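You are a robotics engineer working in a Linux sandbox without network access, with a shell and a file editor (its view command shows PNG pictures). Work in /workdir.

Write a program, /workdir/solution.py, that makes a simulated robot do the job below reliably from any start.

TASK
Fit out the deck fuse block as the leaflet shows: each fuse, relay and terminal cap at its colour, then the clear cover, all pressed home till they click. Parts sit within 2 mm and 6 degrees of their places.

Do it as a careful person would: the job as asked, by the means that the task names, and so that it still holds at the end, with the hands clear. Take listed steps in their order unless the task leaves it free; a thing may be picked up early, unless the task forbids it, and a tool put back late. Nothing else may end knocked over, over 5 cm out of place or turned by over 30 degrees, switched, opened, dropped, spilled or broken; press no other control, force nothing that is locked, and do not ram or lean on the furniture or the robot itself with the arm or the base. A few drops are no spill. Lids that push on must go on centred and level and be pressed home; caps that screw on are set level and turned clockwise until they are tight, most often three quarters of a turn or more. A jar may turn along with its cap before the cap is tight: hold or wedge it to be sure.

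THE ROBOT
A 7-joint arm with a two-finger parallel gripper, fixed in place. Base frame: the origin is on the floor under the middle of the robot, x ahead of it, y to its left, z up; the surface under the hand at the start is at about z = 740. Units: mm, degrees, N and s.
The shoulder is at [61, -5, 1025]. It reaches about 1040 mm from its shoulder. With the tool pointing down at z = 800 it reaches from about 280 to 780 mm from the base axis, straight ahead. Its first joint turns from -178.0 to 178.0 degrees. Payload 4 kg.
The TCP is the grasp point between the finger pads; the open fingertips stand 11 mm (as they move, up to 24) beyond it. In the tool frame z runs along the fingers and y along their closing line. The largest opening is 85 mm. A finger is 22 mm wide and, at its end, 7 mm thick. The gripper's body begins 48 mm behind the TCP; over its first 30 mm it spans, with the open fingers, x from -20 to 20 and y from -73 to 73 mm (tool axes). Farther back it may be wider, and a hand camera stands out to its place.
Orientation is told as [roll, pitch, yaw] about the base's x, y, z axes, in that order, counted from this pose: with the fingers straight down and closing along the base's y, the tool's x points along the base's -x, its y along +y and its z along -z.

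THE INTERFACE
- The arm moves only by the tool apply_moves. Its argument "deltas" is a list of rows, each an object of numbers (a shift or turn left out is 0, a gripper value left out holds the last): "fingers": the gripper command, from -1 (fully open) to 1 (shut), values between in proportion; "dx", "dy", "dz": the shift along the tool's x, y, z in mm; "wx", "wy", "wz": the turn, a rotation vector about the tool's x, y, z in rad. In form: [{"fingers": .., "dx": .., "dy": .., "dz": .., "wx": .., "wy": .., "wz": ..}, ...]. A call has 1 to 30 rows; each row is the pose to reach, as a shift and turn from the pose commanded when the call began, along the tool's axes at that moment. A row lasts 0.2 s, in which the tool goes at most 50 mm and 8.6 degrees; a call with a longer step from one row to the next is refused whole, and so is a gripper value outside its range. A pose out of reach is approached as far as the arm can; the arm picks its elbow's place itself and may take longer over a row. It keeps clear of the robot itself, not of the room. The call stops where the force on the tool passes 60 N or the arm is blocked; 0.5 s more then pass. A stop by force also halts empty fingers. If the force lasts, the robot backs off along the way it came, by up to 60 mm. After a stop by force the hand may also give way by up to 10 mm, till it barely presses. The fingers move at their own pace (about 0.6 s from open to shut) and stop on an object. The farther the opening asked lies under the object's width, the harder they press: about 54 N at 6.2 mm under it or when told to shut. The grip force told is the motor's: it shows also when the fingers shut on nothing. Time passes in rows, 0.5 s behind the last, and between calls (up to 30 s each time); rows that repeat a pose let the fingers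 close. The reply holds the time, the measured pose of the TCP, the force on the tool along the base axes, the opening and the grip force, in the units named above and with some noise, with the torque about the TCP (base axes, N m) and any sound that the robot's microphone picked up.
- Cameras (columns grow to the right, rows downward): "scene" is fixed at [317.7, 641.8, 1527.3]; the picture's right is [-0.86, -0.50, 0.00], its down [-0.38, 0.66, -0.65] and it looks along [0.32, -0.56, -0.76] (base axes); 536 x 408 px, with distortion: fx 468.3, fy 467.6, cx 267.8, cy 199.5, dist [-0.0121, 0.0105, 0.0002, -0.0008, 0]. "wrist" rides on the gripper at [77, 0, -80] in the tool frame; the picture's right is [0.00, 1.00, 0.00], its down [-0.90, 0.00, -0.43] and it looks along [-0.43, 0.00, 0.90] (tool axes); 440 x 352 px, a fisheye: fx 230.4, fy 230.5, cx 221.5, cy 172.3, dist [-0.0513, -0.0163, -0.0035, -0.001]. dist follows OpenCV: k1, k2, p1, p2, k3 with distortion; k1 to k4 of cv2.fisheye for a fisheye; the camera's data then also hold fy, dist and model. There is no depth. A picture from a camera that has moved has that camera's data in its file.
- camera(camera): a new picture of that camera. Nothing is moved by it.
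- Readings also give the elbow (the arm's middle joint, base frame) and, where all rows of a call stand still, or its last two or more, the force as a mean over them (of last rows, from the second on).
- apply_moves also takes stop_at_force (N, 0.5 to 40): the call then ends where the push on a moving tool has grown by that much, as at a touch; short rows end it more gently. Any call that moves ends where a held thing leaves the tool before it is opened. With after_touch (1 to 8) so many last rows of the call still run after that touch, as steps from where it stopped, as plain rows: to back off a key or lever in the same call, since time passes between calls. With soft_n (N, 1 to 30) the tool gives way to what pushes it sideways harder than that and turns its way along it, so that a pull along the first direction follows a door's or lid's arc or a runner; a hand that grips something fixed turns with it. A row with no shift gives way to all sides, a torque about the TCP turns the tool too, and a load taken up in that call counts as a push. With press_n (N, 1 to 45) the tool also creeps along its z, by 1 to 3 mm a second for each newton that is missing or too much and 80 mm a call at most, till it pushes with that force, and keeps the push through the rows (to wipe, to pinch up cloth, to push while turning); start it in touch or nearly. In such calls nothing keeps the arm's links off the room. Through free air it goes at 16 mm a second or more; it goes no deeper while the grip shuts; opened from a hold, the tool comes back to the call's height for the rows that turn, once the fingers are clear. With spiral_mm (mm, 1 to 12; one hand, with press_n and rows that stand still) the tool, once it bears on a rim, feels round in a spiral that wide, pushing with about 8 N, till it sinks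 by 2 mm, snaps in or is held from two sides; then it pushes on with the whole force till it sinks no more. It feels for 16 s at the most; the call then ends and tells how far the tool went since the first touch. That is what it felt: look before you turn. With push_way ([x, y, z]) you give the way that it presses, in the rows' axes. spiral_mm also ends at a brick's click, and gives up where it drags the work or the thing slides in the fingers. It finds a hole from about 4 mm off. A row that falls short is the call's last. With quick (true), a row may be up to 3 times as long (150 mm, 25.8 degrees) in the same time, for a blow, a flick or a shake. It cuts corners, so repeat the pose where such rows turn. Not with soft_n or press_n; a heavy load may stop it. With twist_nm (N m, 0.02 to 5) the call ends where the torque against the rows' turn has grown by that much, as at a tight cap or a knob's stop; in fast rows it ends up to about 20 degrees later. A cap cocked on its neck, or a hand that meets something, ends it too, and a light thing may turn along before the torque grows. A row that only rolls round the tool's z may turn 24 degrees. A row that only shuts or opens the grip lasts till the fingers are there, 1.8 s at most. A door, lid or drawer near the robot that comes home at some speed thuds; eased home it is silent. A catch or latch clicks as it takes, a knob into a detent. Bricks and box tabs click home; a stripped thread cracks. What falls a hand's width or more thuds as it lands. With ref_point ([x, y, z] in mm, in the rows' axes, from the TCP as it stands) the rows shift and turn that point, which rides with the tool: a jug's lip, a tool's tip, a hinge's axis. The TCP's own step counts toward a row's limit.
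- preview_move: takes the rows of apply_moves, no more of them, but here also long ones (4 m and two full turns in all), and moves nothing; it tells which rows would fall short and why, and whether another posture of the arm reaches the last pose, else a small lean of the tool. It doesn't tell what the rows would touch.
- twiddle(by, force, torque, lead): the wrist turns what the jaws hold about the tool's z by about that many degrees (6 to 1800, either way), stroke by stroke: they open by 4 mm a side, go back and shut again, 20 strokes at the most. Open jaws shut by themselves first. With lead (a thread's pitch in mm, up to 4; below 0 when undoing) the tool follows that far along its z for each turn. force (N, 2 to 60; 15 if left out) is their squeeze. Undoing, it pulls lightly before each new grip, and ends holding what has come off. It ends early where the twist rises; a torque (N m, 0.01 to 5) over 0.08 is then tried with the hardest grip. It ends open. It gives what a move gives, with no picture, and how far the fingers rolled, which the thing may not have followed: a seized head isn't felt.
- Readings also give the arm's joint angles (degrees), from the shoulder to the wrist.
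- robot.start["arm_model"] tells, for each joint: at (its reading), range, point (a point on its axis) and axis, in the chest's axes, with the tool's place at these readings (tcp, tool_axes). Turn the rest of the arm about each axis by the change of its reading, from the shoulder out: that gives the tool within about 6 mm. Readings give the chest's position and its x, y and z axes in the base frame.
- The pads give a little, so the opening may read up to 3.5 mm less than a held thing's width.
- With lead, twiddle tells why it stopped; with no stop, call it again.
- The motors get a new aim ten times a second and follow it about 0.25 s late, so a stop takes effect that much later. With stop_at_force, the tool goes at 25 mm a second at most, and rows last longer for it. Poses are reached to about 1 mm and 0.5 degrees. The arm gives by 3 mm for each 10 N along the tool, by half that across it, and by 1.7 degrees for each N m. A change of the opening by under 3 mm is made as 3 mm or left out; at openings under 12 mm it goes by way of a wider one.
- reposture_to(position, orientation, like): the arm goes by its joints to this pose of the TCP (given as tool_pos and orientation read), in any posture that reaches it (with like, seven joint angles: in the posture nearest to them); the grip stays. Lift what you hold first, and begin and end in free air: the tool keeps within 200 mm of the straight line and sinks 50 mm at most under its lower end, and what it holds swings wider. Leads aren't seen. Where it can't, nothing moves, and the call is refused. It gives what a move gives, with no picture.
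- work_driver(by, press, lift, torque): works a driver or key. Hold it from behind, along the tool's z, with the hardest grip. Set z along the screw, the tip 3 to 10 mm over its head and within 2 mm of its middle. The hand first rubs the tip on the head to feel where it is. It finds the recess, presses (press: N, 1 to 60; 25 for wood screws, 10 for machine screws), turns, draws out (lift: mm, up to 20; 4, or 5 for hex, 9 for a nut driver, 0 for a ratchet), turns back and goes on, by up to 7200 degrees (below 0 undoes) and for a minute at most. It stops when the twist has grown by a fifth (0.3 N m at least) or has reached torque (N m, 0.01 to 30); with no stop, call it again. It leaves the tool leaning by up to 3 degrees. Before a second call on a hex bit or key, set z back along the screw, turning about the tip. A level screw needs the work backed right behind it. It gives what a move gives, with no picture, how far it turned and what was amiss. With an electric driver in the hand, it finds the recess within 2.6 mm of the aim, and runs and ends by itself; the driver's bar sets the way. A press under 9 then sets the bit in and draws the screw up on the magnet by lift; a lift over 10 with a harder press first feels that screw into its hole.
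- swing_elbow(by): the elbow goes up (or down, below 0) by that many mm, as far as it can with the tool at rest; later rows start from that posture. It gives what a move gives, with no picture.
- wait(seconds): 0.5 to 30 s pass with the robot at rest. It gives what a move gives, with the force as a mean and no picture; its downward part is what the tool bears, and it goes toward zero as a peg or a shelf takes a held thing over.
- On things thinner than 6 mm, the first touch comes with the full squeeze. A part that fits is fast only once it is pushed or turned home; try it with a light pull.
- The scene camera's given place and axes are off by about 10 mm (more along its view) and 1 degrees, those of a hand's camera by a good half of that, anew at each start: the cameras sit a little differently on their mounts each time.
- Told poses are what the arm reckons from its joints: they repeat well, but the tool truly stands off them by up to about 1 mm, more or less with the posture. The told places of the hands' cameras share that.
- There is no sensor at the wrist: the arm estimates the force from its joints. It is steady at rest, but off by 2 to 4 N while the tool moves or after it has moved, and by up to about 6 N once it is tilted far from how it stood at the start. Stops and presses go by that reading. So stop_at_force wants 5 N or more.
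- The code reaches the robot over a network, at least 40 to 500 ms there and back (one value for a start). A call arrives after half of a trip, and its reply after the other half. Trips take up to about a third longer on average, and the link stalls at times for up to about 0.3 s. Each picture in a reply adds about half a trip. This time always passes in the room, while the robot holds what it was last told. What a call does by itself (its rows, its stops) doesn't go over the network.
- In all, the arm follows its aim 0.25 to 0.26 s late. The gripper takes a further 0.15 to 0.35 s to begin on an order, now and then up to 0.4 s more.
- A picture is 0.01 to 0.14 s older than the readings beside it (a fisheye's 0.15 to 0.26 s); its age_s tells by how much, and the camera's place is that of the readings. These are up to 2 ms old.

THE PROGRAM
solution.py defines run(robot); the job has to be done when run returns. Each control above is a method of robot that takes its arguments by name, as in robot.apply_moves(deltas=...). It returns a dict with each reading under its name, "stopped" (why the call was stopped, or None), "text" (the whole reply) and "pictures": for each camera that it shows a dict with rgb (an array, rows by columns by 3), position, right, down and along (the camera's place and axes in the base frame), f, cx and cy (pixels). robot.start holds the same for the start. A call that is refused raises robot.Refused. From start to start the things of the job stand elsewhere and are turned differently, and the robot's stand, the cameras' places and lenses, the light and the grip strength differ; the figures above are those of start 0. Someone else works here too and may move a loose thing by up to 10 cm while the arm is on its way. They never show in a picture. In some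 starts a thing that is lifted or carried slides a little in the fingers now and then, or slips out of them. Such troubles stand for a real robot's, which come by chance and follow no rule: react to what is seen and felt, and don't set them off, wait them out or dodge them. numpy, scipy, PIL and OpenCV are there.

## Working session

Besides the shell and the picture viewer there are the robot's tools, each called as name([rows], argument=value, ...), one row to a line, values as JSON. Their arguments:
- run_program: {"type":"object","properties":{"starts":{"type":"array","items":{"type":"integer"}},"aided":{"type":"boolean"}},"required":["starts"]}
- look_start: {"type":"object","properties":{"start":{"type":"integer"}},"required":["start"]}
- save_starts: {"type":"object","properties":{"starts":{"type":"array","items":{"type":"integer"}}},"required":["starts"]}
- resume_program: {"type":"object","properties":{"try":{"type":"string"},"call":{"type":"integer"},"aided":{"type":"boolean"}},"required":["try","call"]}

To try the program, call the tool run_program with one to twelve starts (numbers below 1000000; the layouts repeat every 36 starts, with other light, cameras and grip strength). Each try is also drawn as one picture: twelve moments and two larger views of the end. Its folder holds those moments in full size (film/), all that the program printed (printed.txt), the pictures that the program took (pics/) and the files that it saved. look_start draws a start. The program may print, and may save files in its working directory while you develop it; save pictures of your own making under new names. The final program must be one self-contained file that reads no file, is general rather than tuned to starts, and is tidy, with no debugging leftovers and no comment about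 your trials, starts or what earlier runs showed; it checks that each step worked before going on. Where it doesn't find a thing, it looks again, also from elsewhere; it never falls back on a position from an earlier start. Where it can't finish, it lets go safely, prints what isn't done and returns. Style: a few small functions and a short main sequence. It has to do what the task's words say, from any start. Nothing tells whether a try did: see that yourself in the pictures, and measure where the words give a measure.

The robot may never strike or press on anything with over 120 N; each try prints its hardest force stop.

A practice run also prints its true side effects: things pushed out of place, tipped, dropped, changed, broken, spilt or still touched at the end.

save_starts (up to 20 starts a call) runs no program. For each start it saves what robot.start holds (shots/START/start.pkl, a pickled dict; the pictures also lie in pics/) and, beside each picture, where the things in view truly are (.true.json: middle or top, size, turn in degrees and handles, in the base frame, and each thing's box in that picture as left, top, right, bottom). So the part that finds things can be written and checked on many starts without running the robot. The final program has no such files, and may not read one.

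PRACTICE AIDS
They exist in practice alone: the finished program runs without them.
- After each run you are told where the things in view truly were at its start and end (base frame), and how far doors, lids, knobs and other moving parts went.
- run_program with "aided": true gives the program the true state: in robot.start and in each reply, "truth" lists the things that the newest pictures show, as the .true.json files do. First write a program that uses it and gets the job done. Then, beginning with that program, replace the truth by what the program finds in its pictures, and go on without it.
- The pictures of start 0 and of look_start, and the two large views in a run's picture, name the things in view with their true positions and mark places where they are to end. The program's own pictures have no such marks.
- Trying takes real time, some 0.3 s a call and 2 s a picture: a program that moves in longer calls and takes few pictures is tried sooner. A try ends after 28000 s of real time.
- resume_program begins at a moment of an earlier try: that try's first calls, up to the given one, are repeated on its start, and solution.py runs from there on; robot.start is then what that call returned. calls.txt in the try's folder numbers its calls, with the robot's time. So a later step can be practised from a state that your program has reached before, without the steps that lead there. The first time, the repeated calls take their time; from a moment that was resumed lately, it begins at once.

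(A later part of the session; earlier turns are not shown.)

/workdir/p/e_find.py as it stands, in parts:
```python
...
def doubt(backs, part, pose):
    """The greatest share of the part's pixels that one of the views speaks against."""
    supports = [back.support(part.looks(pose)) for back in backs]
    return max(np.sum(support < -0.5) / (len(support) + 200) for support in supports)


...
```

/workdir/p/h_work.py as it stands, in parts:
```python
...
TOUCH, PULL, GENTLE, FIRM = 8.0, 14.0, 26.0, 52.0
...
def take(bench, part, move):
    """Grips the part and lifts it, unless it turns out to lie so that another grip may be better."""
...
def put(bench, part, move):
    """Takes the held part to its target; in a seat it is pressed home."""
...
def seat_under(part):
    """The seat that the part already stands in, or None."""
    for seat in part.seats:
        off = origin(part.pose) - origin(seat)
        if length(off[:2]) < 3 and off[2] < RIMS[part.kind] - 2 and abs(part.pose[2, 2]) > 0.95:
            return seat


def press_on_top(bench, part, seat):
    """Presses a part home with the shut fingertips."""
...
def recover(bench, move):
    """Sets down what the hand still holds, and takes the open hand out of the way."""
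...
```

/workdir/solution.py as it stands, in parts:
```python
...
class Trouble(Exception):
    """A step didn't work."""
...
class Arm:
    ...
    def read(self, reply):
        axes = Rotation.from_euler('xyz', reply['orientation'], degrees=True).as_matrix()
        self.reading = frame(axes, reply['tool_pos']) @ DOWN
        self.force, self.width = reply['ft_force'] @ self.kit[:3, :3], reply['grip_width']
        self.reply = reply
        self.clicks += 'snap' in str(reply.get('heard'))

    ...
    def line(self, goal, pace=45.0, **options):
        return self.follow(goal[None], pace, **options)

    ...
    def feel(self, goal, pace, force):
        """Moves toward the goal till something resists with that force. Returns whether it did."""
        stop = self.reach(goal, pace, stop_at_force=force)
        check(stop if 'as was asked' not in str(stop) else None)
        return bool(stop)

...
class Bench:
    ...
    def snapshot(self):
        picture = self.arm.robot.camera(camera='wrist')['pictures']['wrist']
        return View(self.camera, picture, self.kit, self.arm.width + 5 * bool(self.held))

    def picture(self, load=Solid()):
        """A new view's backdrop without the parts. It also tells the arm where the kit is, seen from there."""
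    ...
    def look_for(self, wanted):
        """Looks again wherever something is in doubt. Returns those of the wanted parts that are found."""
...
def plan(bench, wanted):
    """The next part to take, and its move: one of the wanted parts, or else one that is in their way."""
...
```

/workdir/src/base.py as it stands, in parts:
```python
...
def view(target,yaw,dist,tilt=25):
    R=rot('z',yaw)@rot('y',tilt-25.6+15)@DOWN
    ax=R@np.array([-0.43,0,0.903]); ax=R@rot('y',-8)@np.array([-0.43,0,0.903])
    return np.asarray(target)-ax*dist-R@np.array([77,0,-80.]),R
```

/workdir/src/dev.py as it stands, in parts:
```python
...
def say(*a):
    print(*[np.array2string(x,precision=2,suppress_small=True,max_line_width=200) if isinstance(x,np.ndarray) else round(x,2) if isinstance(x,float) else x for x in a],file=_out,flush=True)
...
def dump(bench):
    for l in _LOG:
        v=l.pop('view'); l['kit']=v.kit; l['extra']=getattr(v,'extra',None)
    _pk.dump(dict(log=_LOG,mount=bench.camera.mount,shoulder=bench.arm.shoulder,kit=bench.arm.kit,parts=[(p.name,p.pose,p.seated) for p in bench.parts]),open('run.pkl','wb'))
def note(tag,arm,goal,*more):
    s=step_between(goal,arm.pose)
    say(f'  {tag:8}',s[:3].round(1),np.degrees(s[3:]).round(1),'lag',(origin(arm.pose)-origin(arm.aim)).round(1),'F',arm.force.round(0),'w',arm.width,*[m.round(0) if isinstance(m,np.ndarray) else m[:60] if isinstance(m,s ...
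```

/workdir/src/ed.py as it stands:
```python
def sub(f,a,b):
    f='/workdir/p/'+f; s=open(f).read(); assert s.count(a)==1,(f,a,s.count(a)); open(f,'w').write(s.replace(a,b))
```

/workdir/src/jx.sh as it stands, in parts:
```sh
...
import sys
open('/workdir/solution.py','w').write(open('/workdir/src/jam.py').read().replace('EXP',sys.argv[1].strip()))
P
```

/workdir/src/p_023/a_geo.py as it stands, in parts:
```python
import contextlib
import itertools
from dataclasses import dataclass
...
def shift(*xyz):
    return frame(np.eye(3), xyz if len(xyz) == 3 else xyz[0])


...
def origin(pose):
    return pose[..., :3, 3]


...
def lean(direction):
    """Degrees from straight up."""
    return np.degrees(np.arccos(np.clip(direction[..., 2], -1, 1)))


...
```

```bash
cd /workdir; cat p/f_bench.py p/g_plan.py
```

```text
# ---------------------------------------------------------------- getting about and looking

FLOOR = KIT[0] + TABLE
FIXTURES = KIT[1:] + LEAFLET + BASKET
# A look is a point on the mat, the hand's heading, the view's slant and its distance.
AT_BLOCK = [(0, 0, 180, 0, 260), (0, 0, 180, -25, 190), (0, 40, 90, 25, 180), (0, -50, 60, 15, 180),
            (0, -40, 270, 25, 180), (0, 60, 300, 15, 180)]
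QUARTERS = [(-95, 210), (60, 215), (60, 355), (-95, 365)]
EVERYWHERE = ([(0, -270, 270, 25, 230), (-120, -180, 270, 25, 200), (-120, -180, 180, 0, 230), (0, -270, 180, -10, 250),
               (0, -270, 90, 0, 250), (-60, -40, 90, 15, 220), (-30, 30, 180, 0, 230), (-60, 60, 270, 15, 220)]
              + [(x, y, 270, 30, 175) for x, y in QUARTERS] + [(x, y, 180, -15, 175) for x, y in QUARTERS[::-1]]
              + [(x, y, 90, 30, 175) for x, y in QUARTERS])


class Bench:
    """The arm, its camera, what is known of the kit and the parts, and where something may have been upset."""

    def __init__(self, robot):
        self.arm, self.kit = Arm(robot), np.eye(4)
        self.parts, self.held, self.misses = [], None, []
        self.lost, self.upset, self.aside = True, None, np.zeros(5)
        self.dice = np.random.default_rng(0)
        self.camera = Camera(robot.start['pictures']['wrist'], self.arm.reading)

    def others(self, *parts):
        return [part for part in self.parts if part not in (*parts, self.held) and part.pose is not None]

    def things(self, *but):
        return union(part.kind.solid.at(part.pose) for part in self.others(*but))

    def room(self):
        """What the hand keeps clear of on its way, with the places where unseen parts might stand."""
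        solid = FLOOR + FIXTURES + self.things()
        if not self.parts or any(part.pose is None for part in self.parts if part.kind is COVER):
            solid += box((-195, 135), (-420, -140), (MAT, MAT + 65))
        unsure = not self.parts or any(part.pose is None for part in self.parts)
        return solid + box((-195, 135), 840, (MAT, MAT + 40)) if unsure else solid

    def travel(self, goal, load=Solid()):
        """Takes the hand and its load to the goal, in as low a bow as is free."""
        arm, body, room = self.arm, hand(self.arm.opening or self.arm.width) + load, self.room()
        ends = body.gaps(np.array([arm.aim, goal]), room).min(0)
        for rise, bow in itertools.product((0, 25, 50, 90), (0, 30, 70, 120)):
            lift = shift(rise * (Z - 0.2 * arm.outward(origin(goal))))
            path = arm.swing(lift @ arm.aim, lift @ goal)
            path[:, :3, 3] += bow * np.sin(np.linspace(0, np.pi, 25))[:, None] * (Z - 0.4 * arm.outward(origin(goal)))
            if np.all(body.gaps(path, room) > np.minimum(ends - 0.5, 10)) and np.isfinite(arm.strain(path[3:-3])).all():
                break
        else:
            raise Trouble('no free way for the hand')
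        check(arm.follow(np.vstack([path, goal[None]])))
        arm.command = nudged(arm.command, 0.5 * step_between(arm.command, arm.reading))

    def snapshot(self):
        picture = self.arm.robot.camera(camera='wrist')['pictures']['wrist']
        return View(self.camera, picture, self.kit, self.arm.width + 5 * bool(self.held))

    def picture(self, load=Solid()):
        """A new view's backdrop without the parts. It also tells the arm where the kit is, seen from there."""
        view = self.snapshot()
        hiding = self.things() + load.at(view.tool)
        trust = len(view.showing(KIT_EDGES, KIT + hiding)) / 2500
        agreeing, near = register(view, hiding), view.kit
        if agreeing < 0.7:
            view.place(self.kit)
            if_moved = register(view, hiding, rough=True) if trust > 0.06 else 0.5
            say('rough', trust, agreeing, if_moved)
            if if_moved > max(agreeing + 0.1, 0.6):
                trust = 1
            elif max(agreeing, if_moved) > 0.45:
                view.place(near if agreeing > 0.6 else self.kit)
            else:
                self.lost = True
                raise Trouble("the board isn't where it was")
        self.kit, self.arm.kit = nudged(self.kit, trust * step_between(self.kit, view.kit)), view.kit
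        view.tell_hues()
        return Backdrop(view, SCENERY + [(view.fingers.grown(2), ANY)])

    def go_see(self, x, y, heading, slant, distance):
        """Goes to the free pose that is nearest to the look. Returns whether there is one."""
        target = np.array([x, y, -15.0])
        sideways = np.cross(self.arm.outward(target), Z)
        poses = np.array([shift(target) @ turn(sideways, out) @ turn(Z, heading) @ turn(Y, -slant) @ DOWN
                          @ shift(0, 0, -distance - extra) @ turn(Y, 15) @ shift(-77, 0, 80)
                          for out in (0, 10, -10, 20, -20, 30) for extra in (0, 30, 60)])
        free = (self.arm.strain(poses) < 0.8) & (hand(OPEN).gaps(poses, self.room()).min(1) > 12)
        if free.any():
            self.arm.opening = OPEN
            self.travel(poses[np.argmax(free)])
        return free.any()

    def find_kit(self):
        """Finds the block, and on it how the camera really sits on the hand."""
        arm = self.arm
        for azimuth in (-8, -35, 20, -60, 45):
            arm.kit = self.kit = np.eye(4)
            arm.reposture(turn(Z, azimuth) @ shift(595, 0, 1000) @ turn(Y, -28) @ turn(Z, 180) @ DOWN)
            kit = spot_block(self.snapshot(), BLOCK_HEIGHT)
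            if kit is not None:
                arm.kit = self.kit = kit
                views = [self.snapshot() for look in AT_BLOCK if self.go_see(*look)]
                arm.kit = self.kit = calibrate(views, self.things())
                if np.median([register(view, self.things()) for view in views]) > 0.6:
                    self.lost = False
                    return views
        raise Trouble("the fuse block isn't in sight")

    def survey(self, looks=EVERYWHERE):
        """Finds the loose parts; the next survey will look from a little elsewhere."""
        looks, self.aside = looks + self.aside, self.dice.uniform(-1, 1, 5) * (15, 15, 20, 6, 0)
        locate([self.picture() for look in looks if self.go_see(*look)], self.parts)
        say('missing', [p.name for p in self.parts if p.pose is None], round(self.arm.reply['time_s']))

    def check_seats(self):
        """Looks over the block; a part that isn't seen in its seat is to be found and seated again."""
        backs = [self.picture() for look in AT_BLOCK[2:5] if self.go_see(*look)]
        for part in [part for part in self.parts if part.seated and backs]:
            say('seat', part.name, doubt(with_parts(backs, self.others(part)), part, part.pose))
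            if doubt(with_parts(backs, self.others(part)), part, part.pose) > 0.55:
                part.pose, part.seated = None, False

    def look_for(self, wanted):
        """Looks again wherever something is in doubt. Returns those of the wanted parts that are found."""
        if self.lost:
            self.arm.line(shift(0, 0, 100) @ self.arm.aim, 20)
            self.find_kit()
        missing = wanted
        if self.upset is not None:
            self.survey([(*self.upset[:2], *look, 175) for look in ((270, 30), (180, -15), (180, 20), (90, 30))])
            self.upset, missing = None, self.parts
        if any(part.pose is None for part in missing):
            self.survey()
        if all(part.pose is None for part in wanted):
            raise Trouble(f"the {wanted[0].name} isn't in sight")
        return [part for part in wanted if part.pose is not None]
# ---------------------------------------------------------------- choosing grips

# The room that each box of the open hand and each shut pad needs, and the room beside the part that the open fingers may have.
NEEDS = np.array([0.6, 0.6, 0.6, 0.6, 2, 2, 3, 5, 5, 4, 4, 5, 0.3, 0.3])
SLACKS = {4.5: 0.0, 2.2: 1.5}
HOVER, RELEASE, REGRIP_COST, WORST = 55.0, 3.0, 4.0, 55.0
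LAY_DOWN = np.array([(-145, y) for y in range(110, -390, -70)])


@dataclass
class Move:
    """A grip (the tool's pose in the part's frame) and the pose that it takes the part to."""
    cost: float
    hold: np.ndarray = None
    width: float = 0
    slack: float = 0
    target: np.ndarray = None
    stage: int = 0


def grips_across(side, width, wide, high, step=7.5):
    """Tool poses that close along the side's y on faces of that size, each with its width and a cost."""
    offsets = np.array(list(itertools.product(np.arange(-12, 13, 3.0), [0], np.arange(-9, 14, 1.5) - tip(width))))
    tools = (turn(Y, np.arange(0, 360, step))[:, None] @ shift(offsets)).reshape(-1, 4, 4)
    face = lattice(1 / 13, 6, 0, 6) * (wide, 0, high)
    x, _, z = np.moveaxis(apply(inv(tools), face), -1, 0)
    touched = (np.abs(x) < 10.5) & (z < tip(width) - 0.5) & (z > tip(width) - 37)
    area = touched.mean(1) * max(wide, 8) * high
    middle = touched @ face / np.maximum(touched.sum(1), 1)[:, None]
    costs = 150 / (area + 1) + (middle[:, 0] / 4) ** 2 + (middle[:, 2] / 15) ** 2 + (x.mean(1) / 12) ** 2
    tools, costs = side @ tools[costs < 6.5], costs[costs < 6.5]
    return np.vstack([tools, tools @ turn(Z, 180)]), np.full(2 * len(tools), width), np.tile(costs, 2)


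def grips(*sets):
    return tuple(np.concatenate(column) for column in zip(*sets))


ACROSS_X, ACROSS_Y = turn(Z, 90), np.eye(4)
GRIPS = {FUSE: grips(grips_across(ACROSS_X, 29.2, 8.9, 21.6), grips_across(ACROSS_Y, 8.9, 29.2, 21.6)),
         RELAY: grips(grips_across(ACROSS_X, 28, 28, 25), grips_across(ACROSS_Y, 28, 28, 25)),
         CAP: grips(*(grips_across(turn(Z, angle), 22, 1, 22, 15) for angle in range(0, 180, 30))),
         COVER: grips(grips_across(ACROSS_X, 12, 48, 20), grips_across(ACROSS_Y, 48, 12, 20))}


def skew_grips(part, pose):
    """Grips from above that close in any level direction, on whatever stands out that way."""
    holds, widths, costs = [], [], []
    bottom = part.kind.body.at(pose).corners()[:, 2].min()
    for heading in turn(Z, bearing(pose[:3, 2]) + np.arange(0, 360, 10)):
        x, y, z = apply(inv(heading) @ pose, (part.kind.body + part.kind.pins).corners()).T
        ends = y > y.max() - 1, y < y.min() + 1
        touches, highest = [x[end].mean() for end in ends], min(z[end].max() for end in ends)
        cost = 4 + (np.ptp(touches) / 10) ** 2 + 1.5 * sum(np.ptp(x[end]) < 12 for end in ends)
        for aside, slant, rise in itertools.product(range(-8, 9, 4), range(-20, 21, 10), (1.3, 3, 7, 12)):
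            height = bottom + rise + 11 * np.sin(np.radians(abs(slant)))
            holds.append(heading @ shift(np.mean(touches) + aside, (y.max() + y.min()) / 2, height) @ turn(Y, slant) @ DOWN
                         @ shift(0, 0, -tip(np.ptp(y))))
            widths.append(round(np.ptp(y)))
            costs.append(cost + (aside / 4) ** 2 + 2 * max(height + 4 - highest, 0))
    return inv(pose) @ np.array(holds), np.array(widths), np.array(costs)


def hand_cost(tools, widths, slack, things):
    """The cost of passing things closely; endless where the hand has less room than it needs."""
    costs = np.zeros(len(tools))
    for width in np.unique(widths):
        mine = widths == width
        spare = (hand(width + 2 * slack) + fingers(width)[:2]).gaps(tools[mine], things, 10) - NEEDS
        free = (spare > 0).all(1) & (hand(width).gaps(tools[mine], FLOOR, 6) > NEEDS[:-2]).all(1)
        costs[mine] = np.where(free, 2 * np.exp(-np.abs(spare[:, :-2]) / 1.5).sum(1), np.inf)
    return costs


def posture_cost(arm, part, poses, holds, widths, most_slant):
    """The cost of the arm's posture for each pair of a pose of the part and a grip."""
    tools = poses[:, None] @ holds
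    slant = lean(-tools[..., :3, 2])
    lowest = tools[..., 2, 3] + tip(widths) * tools[..., 2, 2] - 11 * np.abs(tools[..., 2, 0]) - widths / 2 * np.abs(tools[..., 2, 1])
    sound = (slant < most_slant) & (lowest > apply(poses, part.kind.body.corners())[..., 2].min(1)[:, None] + 0.4)
    costs = np.where(sound, 2.5 * (slant / most_slant) ** 2, np.inf)
    if sound.any():
        costs[sound] += 3 * np.maximum(arm.strain(tools[sound]), arm.strain(shift(0, 0, 20) @ tools[sound] @ shift(0, 0, -HOVER)))
    return costs


def best_move(bench, part, pose, choices, targets, onward, things, most_slant, limit):
    """The cheapest of the grips that takes the part from the pose to one of the targets, with its onward cost."""
    holds, widths, costs = choices
    costs = costs + posture_cost(bench.arm, part, pose[None], holds, widths, 58)[0]
    for miss in inv(pose) @ np.reshape(bench.misses, (-1, 4, 4)):
        costs += 6 * (length(origin(holds) - origin(miss)) < 8) * (np.abs(holds[:, :3, 1] @ miss[:3, 1]) > 0.96)
    holds, widths, costs = (column[costs < limit] for column in (holds, widths, costs))
    totals = costs + onward[:, None] + posture_cost(bench.arm, part, targets, holds, widths, most_slant)
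    slacks, best = np.zeros(len(holds)), Move(limit)
    while totals.size and totals.min() < best.cost:
        t, g = np.unravel_index(np.argsort(totals, None)[:min(200, np.sum(totals < best.cost))], totals.shape)
        new = np.unique(g[slacks[g] == 0])
        if len(new):
            taking = np.array([cost + hand_cost(pose @ holds[new], widths[new], slack, things) for slack, cost in SLACKS.items()])
            totals[:, new] += taking.min(0)
            slacks[new] = np.array(list(SLACKS))[taking.argmin(0)]
            continue
        full = totals[t, g] + hand_cost(targets[t] @ holds[g], widths[g], RELEASE, things)
        totals[t, g], i = np.inf, np.argmin(full)
        if full[i] < best.cost:
            best = Move(full[i], holds[g[i]], widths[g[i]], slacks[g[i]], targets[t[i]])
    return best


def on_mat(part, poses, things):
    """The poses set down on the first free spots of the mat, with their tops toward either end of the board."""
    poses = turn(Z, -bearing(poses[:, :3, 2])) @ frame(poses[:, :3, :3], np.zeros(3))
    poses[:, 2, 3] = MAT - apply(poses, part.kind.solid.corners())[..., 2].min(1)
    poses = np.vstack([turn(Z, 90) @ poses, turn(Z, 270) @ poses])
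    spots = [shift(x, y, 0) @ poses for x, y in LAY_DOWN]
    return np.reshape([spot for spot in spots if part.kind.solid.gaps(spot, things + FIXTURES, 25).min() > 20][:2], (-1, 4, 4))


def laid_out(part, pose):
    """Whether the part already lies as on_mat would lay it."""
    return resting(part, pose) and length(LAY_DOWN - origin(pose)[:2]).min() < 10 and abs(pose[1, 2]) > 0.94


def places(bench, part, pose, stage, things):
    """Targets and their onward costs: the part's seats at stage 0, holders at stage 1, then spots on the mat."""
    if stage == 0:
        taken = [origin(other.pose) for other in bench.parts if other.seated]
        targets = [seat for seat in part.seats if all(length(origin(seat) - spot) > 15 for spot in taken)]
        onward = np.zeros(len(targets))
    elif stage == 1:
        targets = [holder for holder in part.kind.holders if part.kind.solid.gaps(holder, things).min() > 3]
        onward = [REGRIP_COST + route(bench, part, holder, [0], things).cost for holder in targets]
    else:
        targets = on_mat(part, part.kind.rests if stage == 2 else pose[None], things)
        onward = 20 - 12 * np.round(targets[:, 2, 2])
    yaws = np.arange(0, 360, 360 if stage > 1 else 30 if part.kind is CAP else 180)
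    targets = (np.reshape(targets, (-1, 1, 4, 4)) @ turn(Z, yaws)).reshape(-1, 4, 4)
    return targets, np.repeat(onward, len(yaws))


def route(bench, part, pose, stages, things, keep_free=Solid(), given=None):
    """The first move of the cheapest way to a seat, by way of holders and the mat where the grip must change."""
    best = Move(WORST)
    for stage in stages:
        if best.cost > (0, 7, 24, 27)[stage] and not (stage > 1 and laid_out(part, pose)):
            choices = given or (grips(skew_grips(part, pose), GRIPS[part.kind]) if stage == 3 else GRIPS[part.kind])
            move = best_move(bench, part, pose, choices, *places(bench, part, pose, stage, things + keep_free),
                             FIXTURES + things, 58 if stage else 36, best.cost)
            if move.hold is not None:
                best, move.stage = move, stage
    return best


def reroute(bench, hold, width, stage):
    """A move for the held part with the grip that it has."""
    given = hold[None], np.array([width]), np.zeros(1)
    return route(bench, bench.held, bench.arm.aim @ inv(hold), [stage], bench.things(), given=given)


def first_move(bench, part, things):
    """A part that has fallen on the block goes to the mat first, where its blades can be seen."""
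    fallen = part.kind in (FUSE, RELAY) and PLATE.distances(origin(part.pose)[None] * (1, 1, 0)).min() < 5
    return route(bench, part, part.pose, range(2 * fallen, 4), things)


def plan(bench, wanted):
    """The next part to take, and its move: one of the wanted parts, or else one that is in their way."""
    move, part = min(((first_move(bench, part, bench.things(part)), part) for part in wanted), key=lambda pair: pair[0].cost)
    if move.hold is not None:
        return part, move
    others = sorted((other for other in bench.others(part) if not other.seated),
                    key=lambda other: length(origin(other.pose) - origin(part.pose)))
    for away in [[other] for other in others] + [others[:count] for count in (2, 3, 4)]:
        if first_move(bench, part, bench.things(part, *away)).hold is not None:
            for other in away:
                keep_free = box(110, 110, 60).at(shift(origin(part.pose))) + other.kind.solid.at(other.pose)
                move = route(bench, other, other.pose, range(1, 4), bench.things(other), keep_free)
                if move.hold is not None:
                    return other, move
    raise Trouble(f'there is no room to take the {part.name}')
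```

```bash
cd /workdir; cat p/h_work.py p/z_main.py src/dev.py src/mk.sh src/b.sh
```

```text
# ---------------------------------------------------------------- handling the parts

# Forces: a touch, a pull that doesn't lift the board, a push that tries a socket, and one that sends anything home.
TOUCH, PULL, GENTLE, FIRM = 8.0, 14.0, 26.0, 52.0
# How far above its place a part meets the rim of its socket or holder, its stud or its posts.
RIMS = {FUSE: 12.8, RELAY: 12.0, CAP: 20.0, COVER: 8.0}
# Where to feel for the opening: along the pads and across them.
PROBES = np.array([(0, 0), (3, 0), (-3, 0), (0, 0), (0, 2.2), (0, -2.2), (5.5, 0)])


def confirm(bench, part):
    """Looks at the part from where the hand is and sets its pose right. Returns how far off it was."""
    back, = with_parts([bench.picture()], bench.others(part))
    before, part.pose = part.pose, refit(back, part)
    say('confirm', step_between(before, part.pose)[[0, 1, 5]] * (1, 1, 57.3), doubt([back], part, part.pose))
    if doubt([back], part, part.pose) > 0.3 or apart(before, part.pose)[0] > 6:
        raise Trouble(f"the {part.name} isn't where it was")
    return apart(before, part.pose)


def work_loose(arm, part, idle):
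    """Frees a part whose blade is wedged askew in a holder's slot: twists it to and fro under a light pull."""
    way, centre = np.sign(part.pose[0, 0] * part.pose[1, 0]), shift(origin(part.pose))
    twists = centre @ turn(Z, way * np.array([0, 35, 8, 35, 8, 35, 0])) @ inv(centre)
    for _ in range(15 * (HOLDERS.distances(origin(centre)[None]).min() < 25)):
        check(arm.follow(twists @ shift(0, 0, GIVE * (PULL + 3 - (idle - arm.force)[2])) @ arm.aim))
        note('loosen', arm, centre)
        if (idle - arm.force)[2] < 4:
            return
    raise Trouble(f'the {part.name} is stuck')


def lift(bench, part):
    """Draws the gripped part out of where it is."""
    arm, idle = bench.arm, bench.arm.force
    out = shift(20 * (part.pose[:3, 2] if part.pose[2, 2] > 0.9 else Z)) @ arm.aim
    path = np.array([out, shift(20 * Z) @ out])
    stop = arm.follow(path, 4, stop_at_force=PULL)
    note('lifted', arm, path[1], stop)
    if 'force' in str(stop):
        work_loose(arm, part, idle)
        stop = arm.line(path[1], 4, stop_at_force=PULL)
    check(stop)
    bench.held = part
    check_grip(bench)


def take(bench, part, move):
    """Grips the part and lifts it, unless it turns out to lie so that another grip may be better."""
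    arm, part.pressed = bench.arm, False
    arm.opening = move.width + 2 * move.slack
    bench.travel(part.pose @ move.hold @ shift(0, 0, -HOVER))
    distance, angle = confirm(bench, part)
    if distance > 2.5 or angle > 8 and part.kind is not CAP:
        return False
    tool = part.pose @ move.hold
    bench.misses.append(tool)
    check(arm.reach(tool @ shift(0, 0, -26), 8))
    arm.settle(tool @ shift(0, 0, -26))
    stop = arm.feel(tool, 5, TOUCH)
    note('at', arm, tool, stop)
    if apart(arm.pose, tool)[0] > 2.5:
        raise Trouble(f'the fingers met something at the {part.name}')
    move.hold = inv(part.pose) @ arm.pose
    arm.grip(0)
    note('shut', arm, tool)
    if not (arm.width > min(move.width - 3.5, 15) if move.stage > 1 else -3.5 < arm.width - move.width < 2.5):
        raise Trouble(f"the {part.name} isn't between the fingers")
    lift(bench, part)
    bench.misses.pop()
    return True


def check_grip(bench):
    if bench.arm.width < 5:
        raise Trouble(f'the {bench.held.name} has left the fingers')


def let_go(bench, pose):
    arm = bench.arm
    bench.held.pose, bench.held = pose, None
    arm.grip(arm.width + 2 * RELEASE)
    check(arm.line(arm.aim @ shift(0, 0, -HOVER), 10))


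def press(arm, tool, idle, most):
    """Pushes down toward the tool pose ever harder, till a click. Returns how far the tool sank."""
    start, relaxed, clicks, depth, sunk = arm.pose, arm.aim, arm.clicks, 0, 0
    for _ in range(14):
        missing, off = most - (arm.force - idle)[2], origin(arm.pose) - origin(tool)
        if arm.clicks > clicks or missing < 2 or length(off[:2]) > 3 or off[2] < -3:
            break
        depth += GIVE * min(missing, 12)
        stop = arm.line(shift(-depth * Z - SPREAD * (depth - sunk) * arm.outward(origin(tool))) @ relaxed, 4)
        sunk = -arm.above(start)
        note('press', arm, tool, arm.clicks, *[stop] * bool(stop))
        if stop:
            break
    check(arm.line(shift(0, 0, -sunk - 1) @ relaxed, 8))
    return sunk


def enter(bench, part, move):
    """Feels for the opening with the held part. Returns the tool's pose for it and the force at rest."""
    arm, rim, clicks = bench.arm, RIMS[part.kind], bench.arm.clicks
    along = unit(np.cross(arm.aim[:3, 1], Z))
    along *= np.copysign(1, -along @ arm.aim[:3, 2])
    for probe in PROBES:
        tool = shift(probe @ [along, np.cross(Z, along)]) @ move.target @ move.hold
        over = shift(0, 0, RIMS[part.kind] + 10) @ tool
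        check(arm.reach(over, 8))
        arm.settle(over)
        idle = arm.force
        note('above', arm, over, probe)
        arm.feel(shift(0, 0, -1) @ tool, 2, TOUCH)
        note('down', arm, tool, arm.clicks)
        check_grip(bench)
        height = arm.above(tool)
        rim = max(rim, height)
        beside = height < rim - 10.3 and move.stage == 0 and part.kind in (FUSE, RELAY)
        inside = not beside and (height < rim - 4 or height < rim - 1.3 and press(arm, tool, idle, GENTLE) > 2)
        if inside or arm.clicks > clicks:
            return tool, idle
        check(arm.line(shift(0, 0, -arm.above(over)) @ arm.aim, 5, stop_at_force=PULL))
    raise Trouble(f"the {part.name} doesn't go in")


def put(bench, part, move):
    """Takes the held part to its target; in a seat it is pressed home."""
    arm, tool, load = bench.arm, move.target @ move.hold, part.kind.solid.at(inv(move.hold))
    bench.travel(shift(0, 0, HOVER) @ tool, load)
    check_grip(bench)
    back = bench.picture(load)
    back.view.extra = part.name, move.hold, move.stage
    clicks = arm.clicks
    if move.stage > 1:
        check(arm.reach(shift(0, 0, 20) @ tool, 10))
        arm.feel(shift(0, 0, -1) @ tool, 3, TOUCH)
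        note('down', arm, tool)
    else:
        tool, idle = enter(bench, part, move)
    if move.stage == 0:
        if arm.clicks == clicks:
            press(arm, tool, idle, FIRM)
        if arm.clicks == clicks:
            raise Trouble(f"the {part.name} doesn't click home")
        part.seated = True
    let_go(bench, move.target)
    if move.stage == 2:
        confirm(bench, part)
    elif move.stage == 3:
        part.pose, bench.upset = None, origin(move.target)


def seat_under(part):
    """The seat that the part already stands in, or None."""
    for seat in part.seats:
        off = origin(part.pose) - origin(seat)
        if length(off[:2]) < 3 and off[2] < RIMS[part.kind] - 2 and abs(part.pose[2, 2]) > 0.95:
            return seat


def press_on_top(bench, part, seat):
    """Presses a part home with the shut fingertips."""
    arm, part.pressed = bench.arm, True
    top = origin(seat) + Z * part.kind.body.grown(0.3).corners()[:, 2].max()
    tools = np.array([shift(top) @ turn(np.cross(arm.outward(top), Z), out) @ turn(Z, heading) @ DOWN
                      for out in (0, 10, 20) for heading in (180, 90, 270)])
    tool = tools[np.argmin(arm.strain(shift(0, 0, HOVER) @ tools) + lean(-tools[:, :3, 2]) / 20)] @ shift(0, 0, -tip(0))
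    tool = shift(0, 0, top[2] - fingers(0).at(tool).corners()[:, 2].min()) @ tool
    bench.travel(shift(0, 0, 35) @ tool)
    arm.grip(0)
    arm.settle(shift(0, 0, 35) @ tool)
    idle, clicks = arm.force, arm.clicks
    check(arm.reach(tool, 4))
    note('top', arm, tool, arm.clicks)
    if arm.clicks == clicks:
        press(arm, tool, idle, FIRM)
    if arm.clicks > clicks or abs(arm.above(tool)) < 1.5:
        part.pose, part.seated = seat, True
    check(arm.line(shift(0, 0, HOVER) @ arm.aim, 10))
    if not part.seated:
        raise Trouble(f"the {part.name} doesn't click home")


def ways_out(part, move):
    """Grips and stages to try when a move has failed; a relay's blades may stand crosswise to how they seemed."""
    crosswise = [(turn(Z, 90) @ move.hold, move.stage)] if part.kind is RELAY and move.stage < 2 else []
    return crosswise + [(move.hold, stage) for stage in (2, 3) if stage > move.stage]


def recover(bench, move):
    """Sets down what the hand still holds, and takes the open hand out of the way."""
    arm = bench.arm
    for hold, stage in ways_out(bench.held, move) if bench.held else []:
        if not bench.held or arm.line(shift(0, 0, 30) @ arm.aim, 4, stop_at_force=PULL) or arm.width < 5:
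            break
        other = reroute(bench, hold, move.width, stage)
        say('way out', stage, other.cost)
        if other.hold is not None:
            with contextlib.suppress(Trouble):
                put(bench, bench.held, other)
    if bench.held and arm.width > 5:
        arm.line(shift(0, 0, MAT - arm.pose[2, 3]) @ arm.aim, 4, stop_at_force=TOUCH)
    if arm.opening == 0:
        arm.grip(min(arm.width + 2 * RELEASE, OPEN))
    arm.line(arm.aim @ shift(0, 0, -30), 10)
    bench.held, bench.upset = None, origin(arm.pose @ shift(0, 0, 60))


def fit_out(bench, wanted):
    """Seats parts of one sort, looking afresh after any trouble."""
    for _ in range(24):
        left = [part for part in wanted if not part.seated]
        if not left:
            return
        suspects, move = left, None
        try:
            known = bench.look_for(left)
            suspects = [part for part in known if not part.pressed and seat_under(part) is not None][:1]
            if suspects:
                say('\n== on top', suspects[0].name)
                press_on_top(bench, suspects[0], seat_under(suspects[0]))
                continue
            suspects = left
            part, move = plan(bench, known)
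            suspects = [part]
            say('\n==', part.name, origin(part.pose).round(), 'st', move.stage, 'cost', round(move.cost), 'w', move.width, move.slack, 'sl', round(lean(-(part.pose @ move.hold)[:3, 2])), round(lean(-(move.target @ move.hold)[:3, 2])), origin(move.target).round(), 't', round(bench.arm.reply['time_s']), 'pic', len(_LOG))
            if take(bench, part, move):
                put(bench, part, move)
        except Trouble as trouble:
            say('TROUBLE', trouble)
            recover(bench, move)
            for part in suspects:
                part.pose = part.pose if part.seated else None
    raise Trouble(f"the {wanted[0].name} can't be seated")
def fit_in_order(bench, parts):
    for _, wanted in itertools.groupby(parts, lambda part: part.name):
        fit_out(bench, list(wanted))


def run(robot):
    bench = Bench(robot)
    try:
        bench.parts = list_parts(bench.find_kit())
        bench.survey()
        fit_in_order(bench, bench.parts[:-1])
        bench.check_seats()
        fit_in_order(bench, bench.parts)
        print('All parts have clicked home.')
    except Trouble as trouble:
        print(f'Stopped: {trouble}. Not seated:', ', '.join(part.name for part in bench.parts if not part.seated) or 'all')
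    finally:
        bench.arm.line(shift(0, 0, 80) @ bench.arm.aim)
        bench.snapshot()
        dump(bench)
import pickle as _pk, time as _tm
_LOG=[]; _out=open('dev.txt','w')
def say(*a):
    print(*[np.array2string(x,precision=2,suppress_small=True,max_line_width=200) if isinstance(x,np.ndarray) else round(x,2) if isinstance(x,float) else x for x in a],file=_out,flush=True)
_snap=Bench.snapshot
def _snapshot(self):
    r=self.arm.robot.camera(camera="wrist"); pic=r['pictures']['wrist']
    v=View(self.camera,pic,self.kit,self.arm.width+5*bool(self.held)); v.n=len(_LOG)
    _LOG.append(dict(pic=pic,tool=self.arm.reading,width=self.arm.width,truth=r.get('truth'),t=self.arm.reply['time_s'],view=v,parts=[(p.name,p.pose,p.seated) for p in self.parts]))
    return v
Bench.snapshot=_snapshot
def dump(bench):
    for l in _LOG:
        v=l.pop('view'); l['kit']=v.kit; l['extra']=getattr(v,'extra',None)
    _pk.dump(dict(log=_LOG,mount=bench.camera.mount,shoulder=bench.arm.shoulder,kit=bench.arm.kit,parts=[(p.name,p.pose,p.seated) for p in bench.parts]),open('run.pkl','wb'))
def note(tag,arm,goal,*more):
    s=step_between(goal,arm.pose)
    say(f'  {tag:8}',s[:3].round(1),np.degrees(s[3:]).round(1),'lag',(origin(arm.pose)-origin(arm.aim)).round(1),'F',arm.force.round(0),'w',arm.width,*[m.round(0) if isinstance(m,np.ndarray) else m[:60] if isinstance(m,str) else m for m in more])
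#!/bin/bash
# usage: mk.sh extra.py ...  -> /workdir/solution.py
cd /workdir; o=solution.py; : > $o; first=1
for f in "$@"; do [ $first = 1 ] || printf '\n\n' >> $o; first=0; cat $f >> $o; done
python -c "import ast;ast.parse(open('solution.py').read())"
cd /workdir; src/mk.sh p/[a-y]_*.py src/dev.py p/z_main.py
```

```bash
cd /workdir; cp -r p src/p_025; cat src/ed.py; cat > src/e1.py <<'EOF'
import sys; sys.path.insert(0,'/workdir/src')
from ed import sub
s=open('/workdir/p/h_work.py').read()
i=s.index('def fit_out(bench, wanted):')
s=s[:i]+'''@contextlib.contextmanager
def attempt(bench, parts, move=None):
    """After any trouble the hand is freed, and the parts concerned are to be found anew."""
    try:
        yield
    except Trouble:
        say('TROUBLE', __import__('sys').exc_info()[1])
        recover(bench, move)
        for part in parts:
            part.pose = part.pose if part.seated else None


def advance(bench, known):
    """Presses home a part that stands in its seat already, or else makes the next move."""
    standing = next((part for part in known if not part.pressed and seat_under(part) is not None), None)
    if standing:
        with attempt(bench, [standing]):
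            say('\\n== on top', standing.name)
            press_on_top(bench, standing, seat_under(standing))
    else:
        part, move = plan(bench, known)
        say('\\n==', part.name, origin(part.pose).round(), 'st', move.stage, 'cost', round(move.cost), 'w', move.width, move.slack, 'sl', round(lean(-(part.pose @ move.hold)[:3, 2])), round(lean(-(move.target @ move.hold)[:3, 2])), origin(move.target).round(), 't', round(bench.arm.reply['time_s']), 'pic', len(_LOG))
        with attempt(bench, [part], move):
            if take(bench, part, move):
                put(bench, part, move)


def fit_out(bench, wanted):
    """Seats the parts of one sort."""
    for _ in range(24):
        left = [part for part in wanted if not part.seated]
        if not left:
            return
        with attempt(bench, left):
            advance(bench, bench.look_for(left))
    raise Trouble(f"the {wanted[0].name} can't be seated")
'''
open('/workdir/p/h_work.py','w').write(s)
sub('h_work.py',"""    stop = arm.feel(tool, 5, TOUCH)
    note('at', arm, tool, stop)
""","""    arm.feel(tool, 5, TOUCH)
    note('at', arm, tool)
""")
sub('h_work.py',"""    back = bench.picture(load)
    back.view.extra = part.name, move.hold, move.stage
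""","""    bench.picture(load)
""")
sub('e_find.py',"return max(np.sum(support < -0.5) / (len(support) + 200) for support in supports)","return max((np.sum(support < -0.5) / (len(support) + 200) for support in supports), default=1)")
sub('z_main.py',"""    finally:
        bench.arm.line(shift(0, 0, 80) @ bench.arm.aim)
        bench.snapshot()
        dump(bench)
""","""    bench.arm.line(shift(0, 0, 80) @ bench.arm.aim)
    dump(bench)
""")
sub('a_geo.py',"import contextlib\n",'''"""Fits out the deck fuse block: the fuses, the relays, the terminal caps and last the clear cover.

The hand's camera finds the block, reads the colours of its seats and finds the pose of each loose part. A part
that can't be taken in a grip that suits its seat gets there by way of a holder or the mat. Each opening is felt
for, and a part counts as seated only once it has clicked. Lengths are in mm, forces in N; poses are 4 x 4 matrices.
"""
import contextlib
''')
EOF
python src/e1.py
cat > src/final.sh <<'EOF'
#!/bin/bash
cd /workdir; src/mk.sh p/[a-z]_*.py; grep -vE '^\s*(say|note|dump)\(' solution.py > src/final.py; cp src/final.py solution.py
python -c "import ast;ast.parse(open('solution.py').read())"; python -m pyflakes solution.py 2>/dev/null; grep -nE 'say\(|note\(|_LOG|dump|open\(' solution.py; wc -l solution.py; md5sum solution.py
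EOF
chmod +x src/final.sh; sed -i 's/^def dump(bench):/def dump(bench):\n    bench.snapshot()/' src/dev.py; src/final.sh; awk 'length>125' solution.py | wc -l; tail -70 solution.py
```

```text
def sub(f,a,b):
    f='/workdir/p/'+f; s=open(f).read(); assert s.count(a)==1,(f,a,s.count(a)); open(f,'w').write(s.replace(a,b))
1426 solution.py
c7e2e972bcedb08b28ca429ad0447187  solution.py
7
def recover(bench, move):
    """Sets down what the hand still holds, and takes the open hand out of the way."""
    arm = bench.arm
    for hold, stage in ways_out(bench.held, move) if bench.held else []:
        if not bench.held or arm.line(shift(0, 0, 30) @ arm.aim, 4, stop_at_force=PULL) or arm.width < 5:
            break
        other = reroute(bench, hold, move.width, stage)
        if other.hold is not None:
            with contextlib.suppress(Trouble):
                put(bench, bench.held, other)
    if bench.held and arm.width > 5:
        arm.line(shift(0, 0, MAT - arm.pose[2, 3]) @ arm.aim, 4, stop_at_force=TOUCH)
    if arm.opening == 0:
        arm.grip(min(arm.width + 2 * RELEASE, OPEN))
    arm.line(arm.aim @ shift(0, 0, -30), 10)
    bench.held, bench.upset = None, origin(arm.pose @ shift(0, 0, 60))


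@contextlib.contextmanager
def attempt(bench, parts, move=None):
    """After any trouble the hand is freed, and the parts concerned are to be found anew."""
    try:
        yield
    except Trouble:
        recover(bench, move)
        for part in parts:
            part.pose = part.pose if part.seated else None


def advance(bench, known):
    """Presses home a part that stands in its seat already, or else makes the next move."""
    standing = next((part for part in known if not part.pressed and seat_under(part) is not None), None)
    if standing:
        with attempt(bench, [standing]):
            press_on_top(bench, standing, seat_under(standing))
    else:
        part, move = plan(bench, known)
        with attempt(bench, [part], move):
            if take(bench, part, move):
                put(bench, part, move)


def fit_out(bench, wanted):
    """Seats the parts of one sort."""
    for _ in range(24):
        left = [part for part in wanted if not part.seated]
        if not left:
            return
        with attempt(bench, left):
            advance(bench, bench.look_for(left))
    raise Trouble(f"the {wanted[0].name} can't be seated")


def fit_in_order(bench, parts):
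    for _, wanted in itertools.groupby(parts, lambda part: part.name):
        fit_out(bench, list(wanted))


def run(robot):
    bench = Bench(robot)
    try:
        bench.parts = list_parts(bench.find_kit())
        bench.survey()
        fit_in_order(bench, bench.parts[:-1])
        bench.check_seats()
        fit_in_order(bench, bench.parts)
        print('All parts have clicked home.')
    except Trouble as trouble:
        print(f'Stopped: {trouble}. Not seated:', ', '.join(part.name for part in bench.parts if not part.seated) or 'all')
    bench.arm.line(shift(0, 0, 80) @ bench.arm.aim)
```

```bash
cd /workdir; ls runs/025_start61; head -c 1500 runs/025_start61/calls.txt; ls runs/025_start61/pics | head -5; du -sh runs; df -h /workdir | tail -1; grep -h "^rough\|^seat" runs/025_*/dev.txt | awk '$1=="seat"{print $NF}' | sort -n | tail -5;  grep -h "^rough" runs/025_*/dev.txt | head -20
```

```text
calls.txt
dev.txt
film
film.png
pics
printed.txt
run.pkl
solution.py
1 7.7 s reposture_to
2 7.8 s camera
3 10.1 s apply_moves
4 10.2 s camera
5 11.6 s apply_moves
6 11.6 s camera
7 15.1 s apply_moves
8 15.2 s camera
9 17.0 s apply_moves
10 17.0 s camera
11 23.5 s apply_moves
12 23.5 s camera
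13 25.4 s apply_moves
14 25.4 s camera
15 29.3 s apply_moves
16 29.3 s camera
17 31.3 s apply_moves
18 31.4 s camera
19 34.9 s apply_moves
20 34.9 s camera
21 36.7 s apply_moves
22 36.7 s camera
23 40.3 s apply_moves
24 40.4 s camera
25 42.5 s apply_moves
26 42.5 s camera
27 46.1 s apply_moves
28 46.2 s camera
29 49.7 s apply_moves
30 49.8 s camera
31 51.7 s apply_moves
32 51.8 s camera
33 54.0 s apply_moves
34 54.1 s camera
35 55.9 s apply_moves
36 55.9 s camera
37 57.9 s apply_moves
38 57.9 s camera
39 61.9 s apply_moves
40 62.0 s camera
41 63.9 s apply_moves
42 64.0 s camera
43 65.9 s apply_moves
44 66.0 s camera
45 67.9 s apply_moves
46 68.0 s camera
47 71.7 s apply_moves
48 71.8 s camera
49 73.8 s apply_moves
50 73.9 s camera
51 75.9 s apply_moves
52 76.0 s camera
53 78.1 s apply_moves
54 78.1 s camera
55 111.5 s apply_moves
56 111.6 s camera
57 113.6 s apply_moves
58 115.8 s apply_moves
59 117.2 s apply_moves
60 120.3 s apply_moves
61 122.1 s apply_moves
62 122.2 s camera
63 124.3 s apply_moves
64 125.5 s apply_moves
65 126.7 s apply_moves
66 129.4 s apply_moves
67 130.8 s apply_moves
68 132.2 s apply_moves
69 133.5 s apply_moves
70 134.9 s apply_moves
71 136.3 s apply_moves
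72 138.4 s apply_moves
73 141.0 s apply_moves
74 141.1 s camera
75 143.0 s a000_scene.json
000_scene.png
000_wrist.json
000_wrist.png
003_wrist.json
2.7G	runs
/dev/vda        252G  4.5G   77G   6% /
0.23
0.23
0.25
0.25
0.26
rough 0.01 0.42 0.5
rough 0.01 0.35 0.5
```

```bash
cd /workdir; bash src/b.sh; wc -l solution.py
```

```text
1465 solution.py
```

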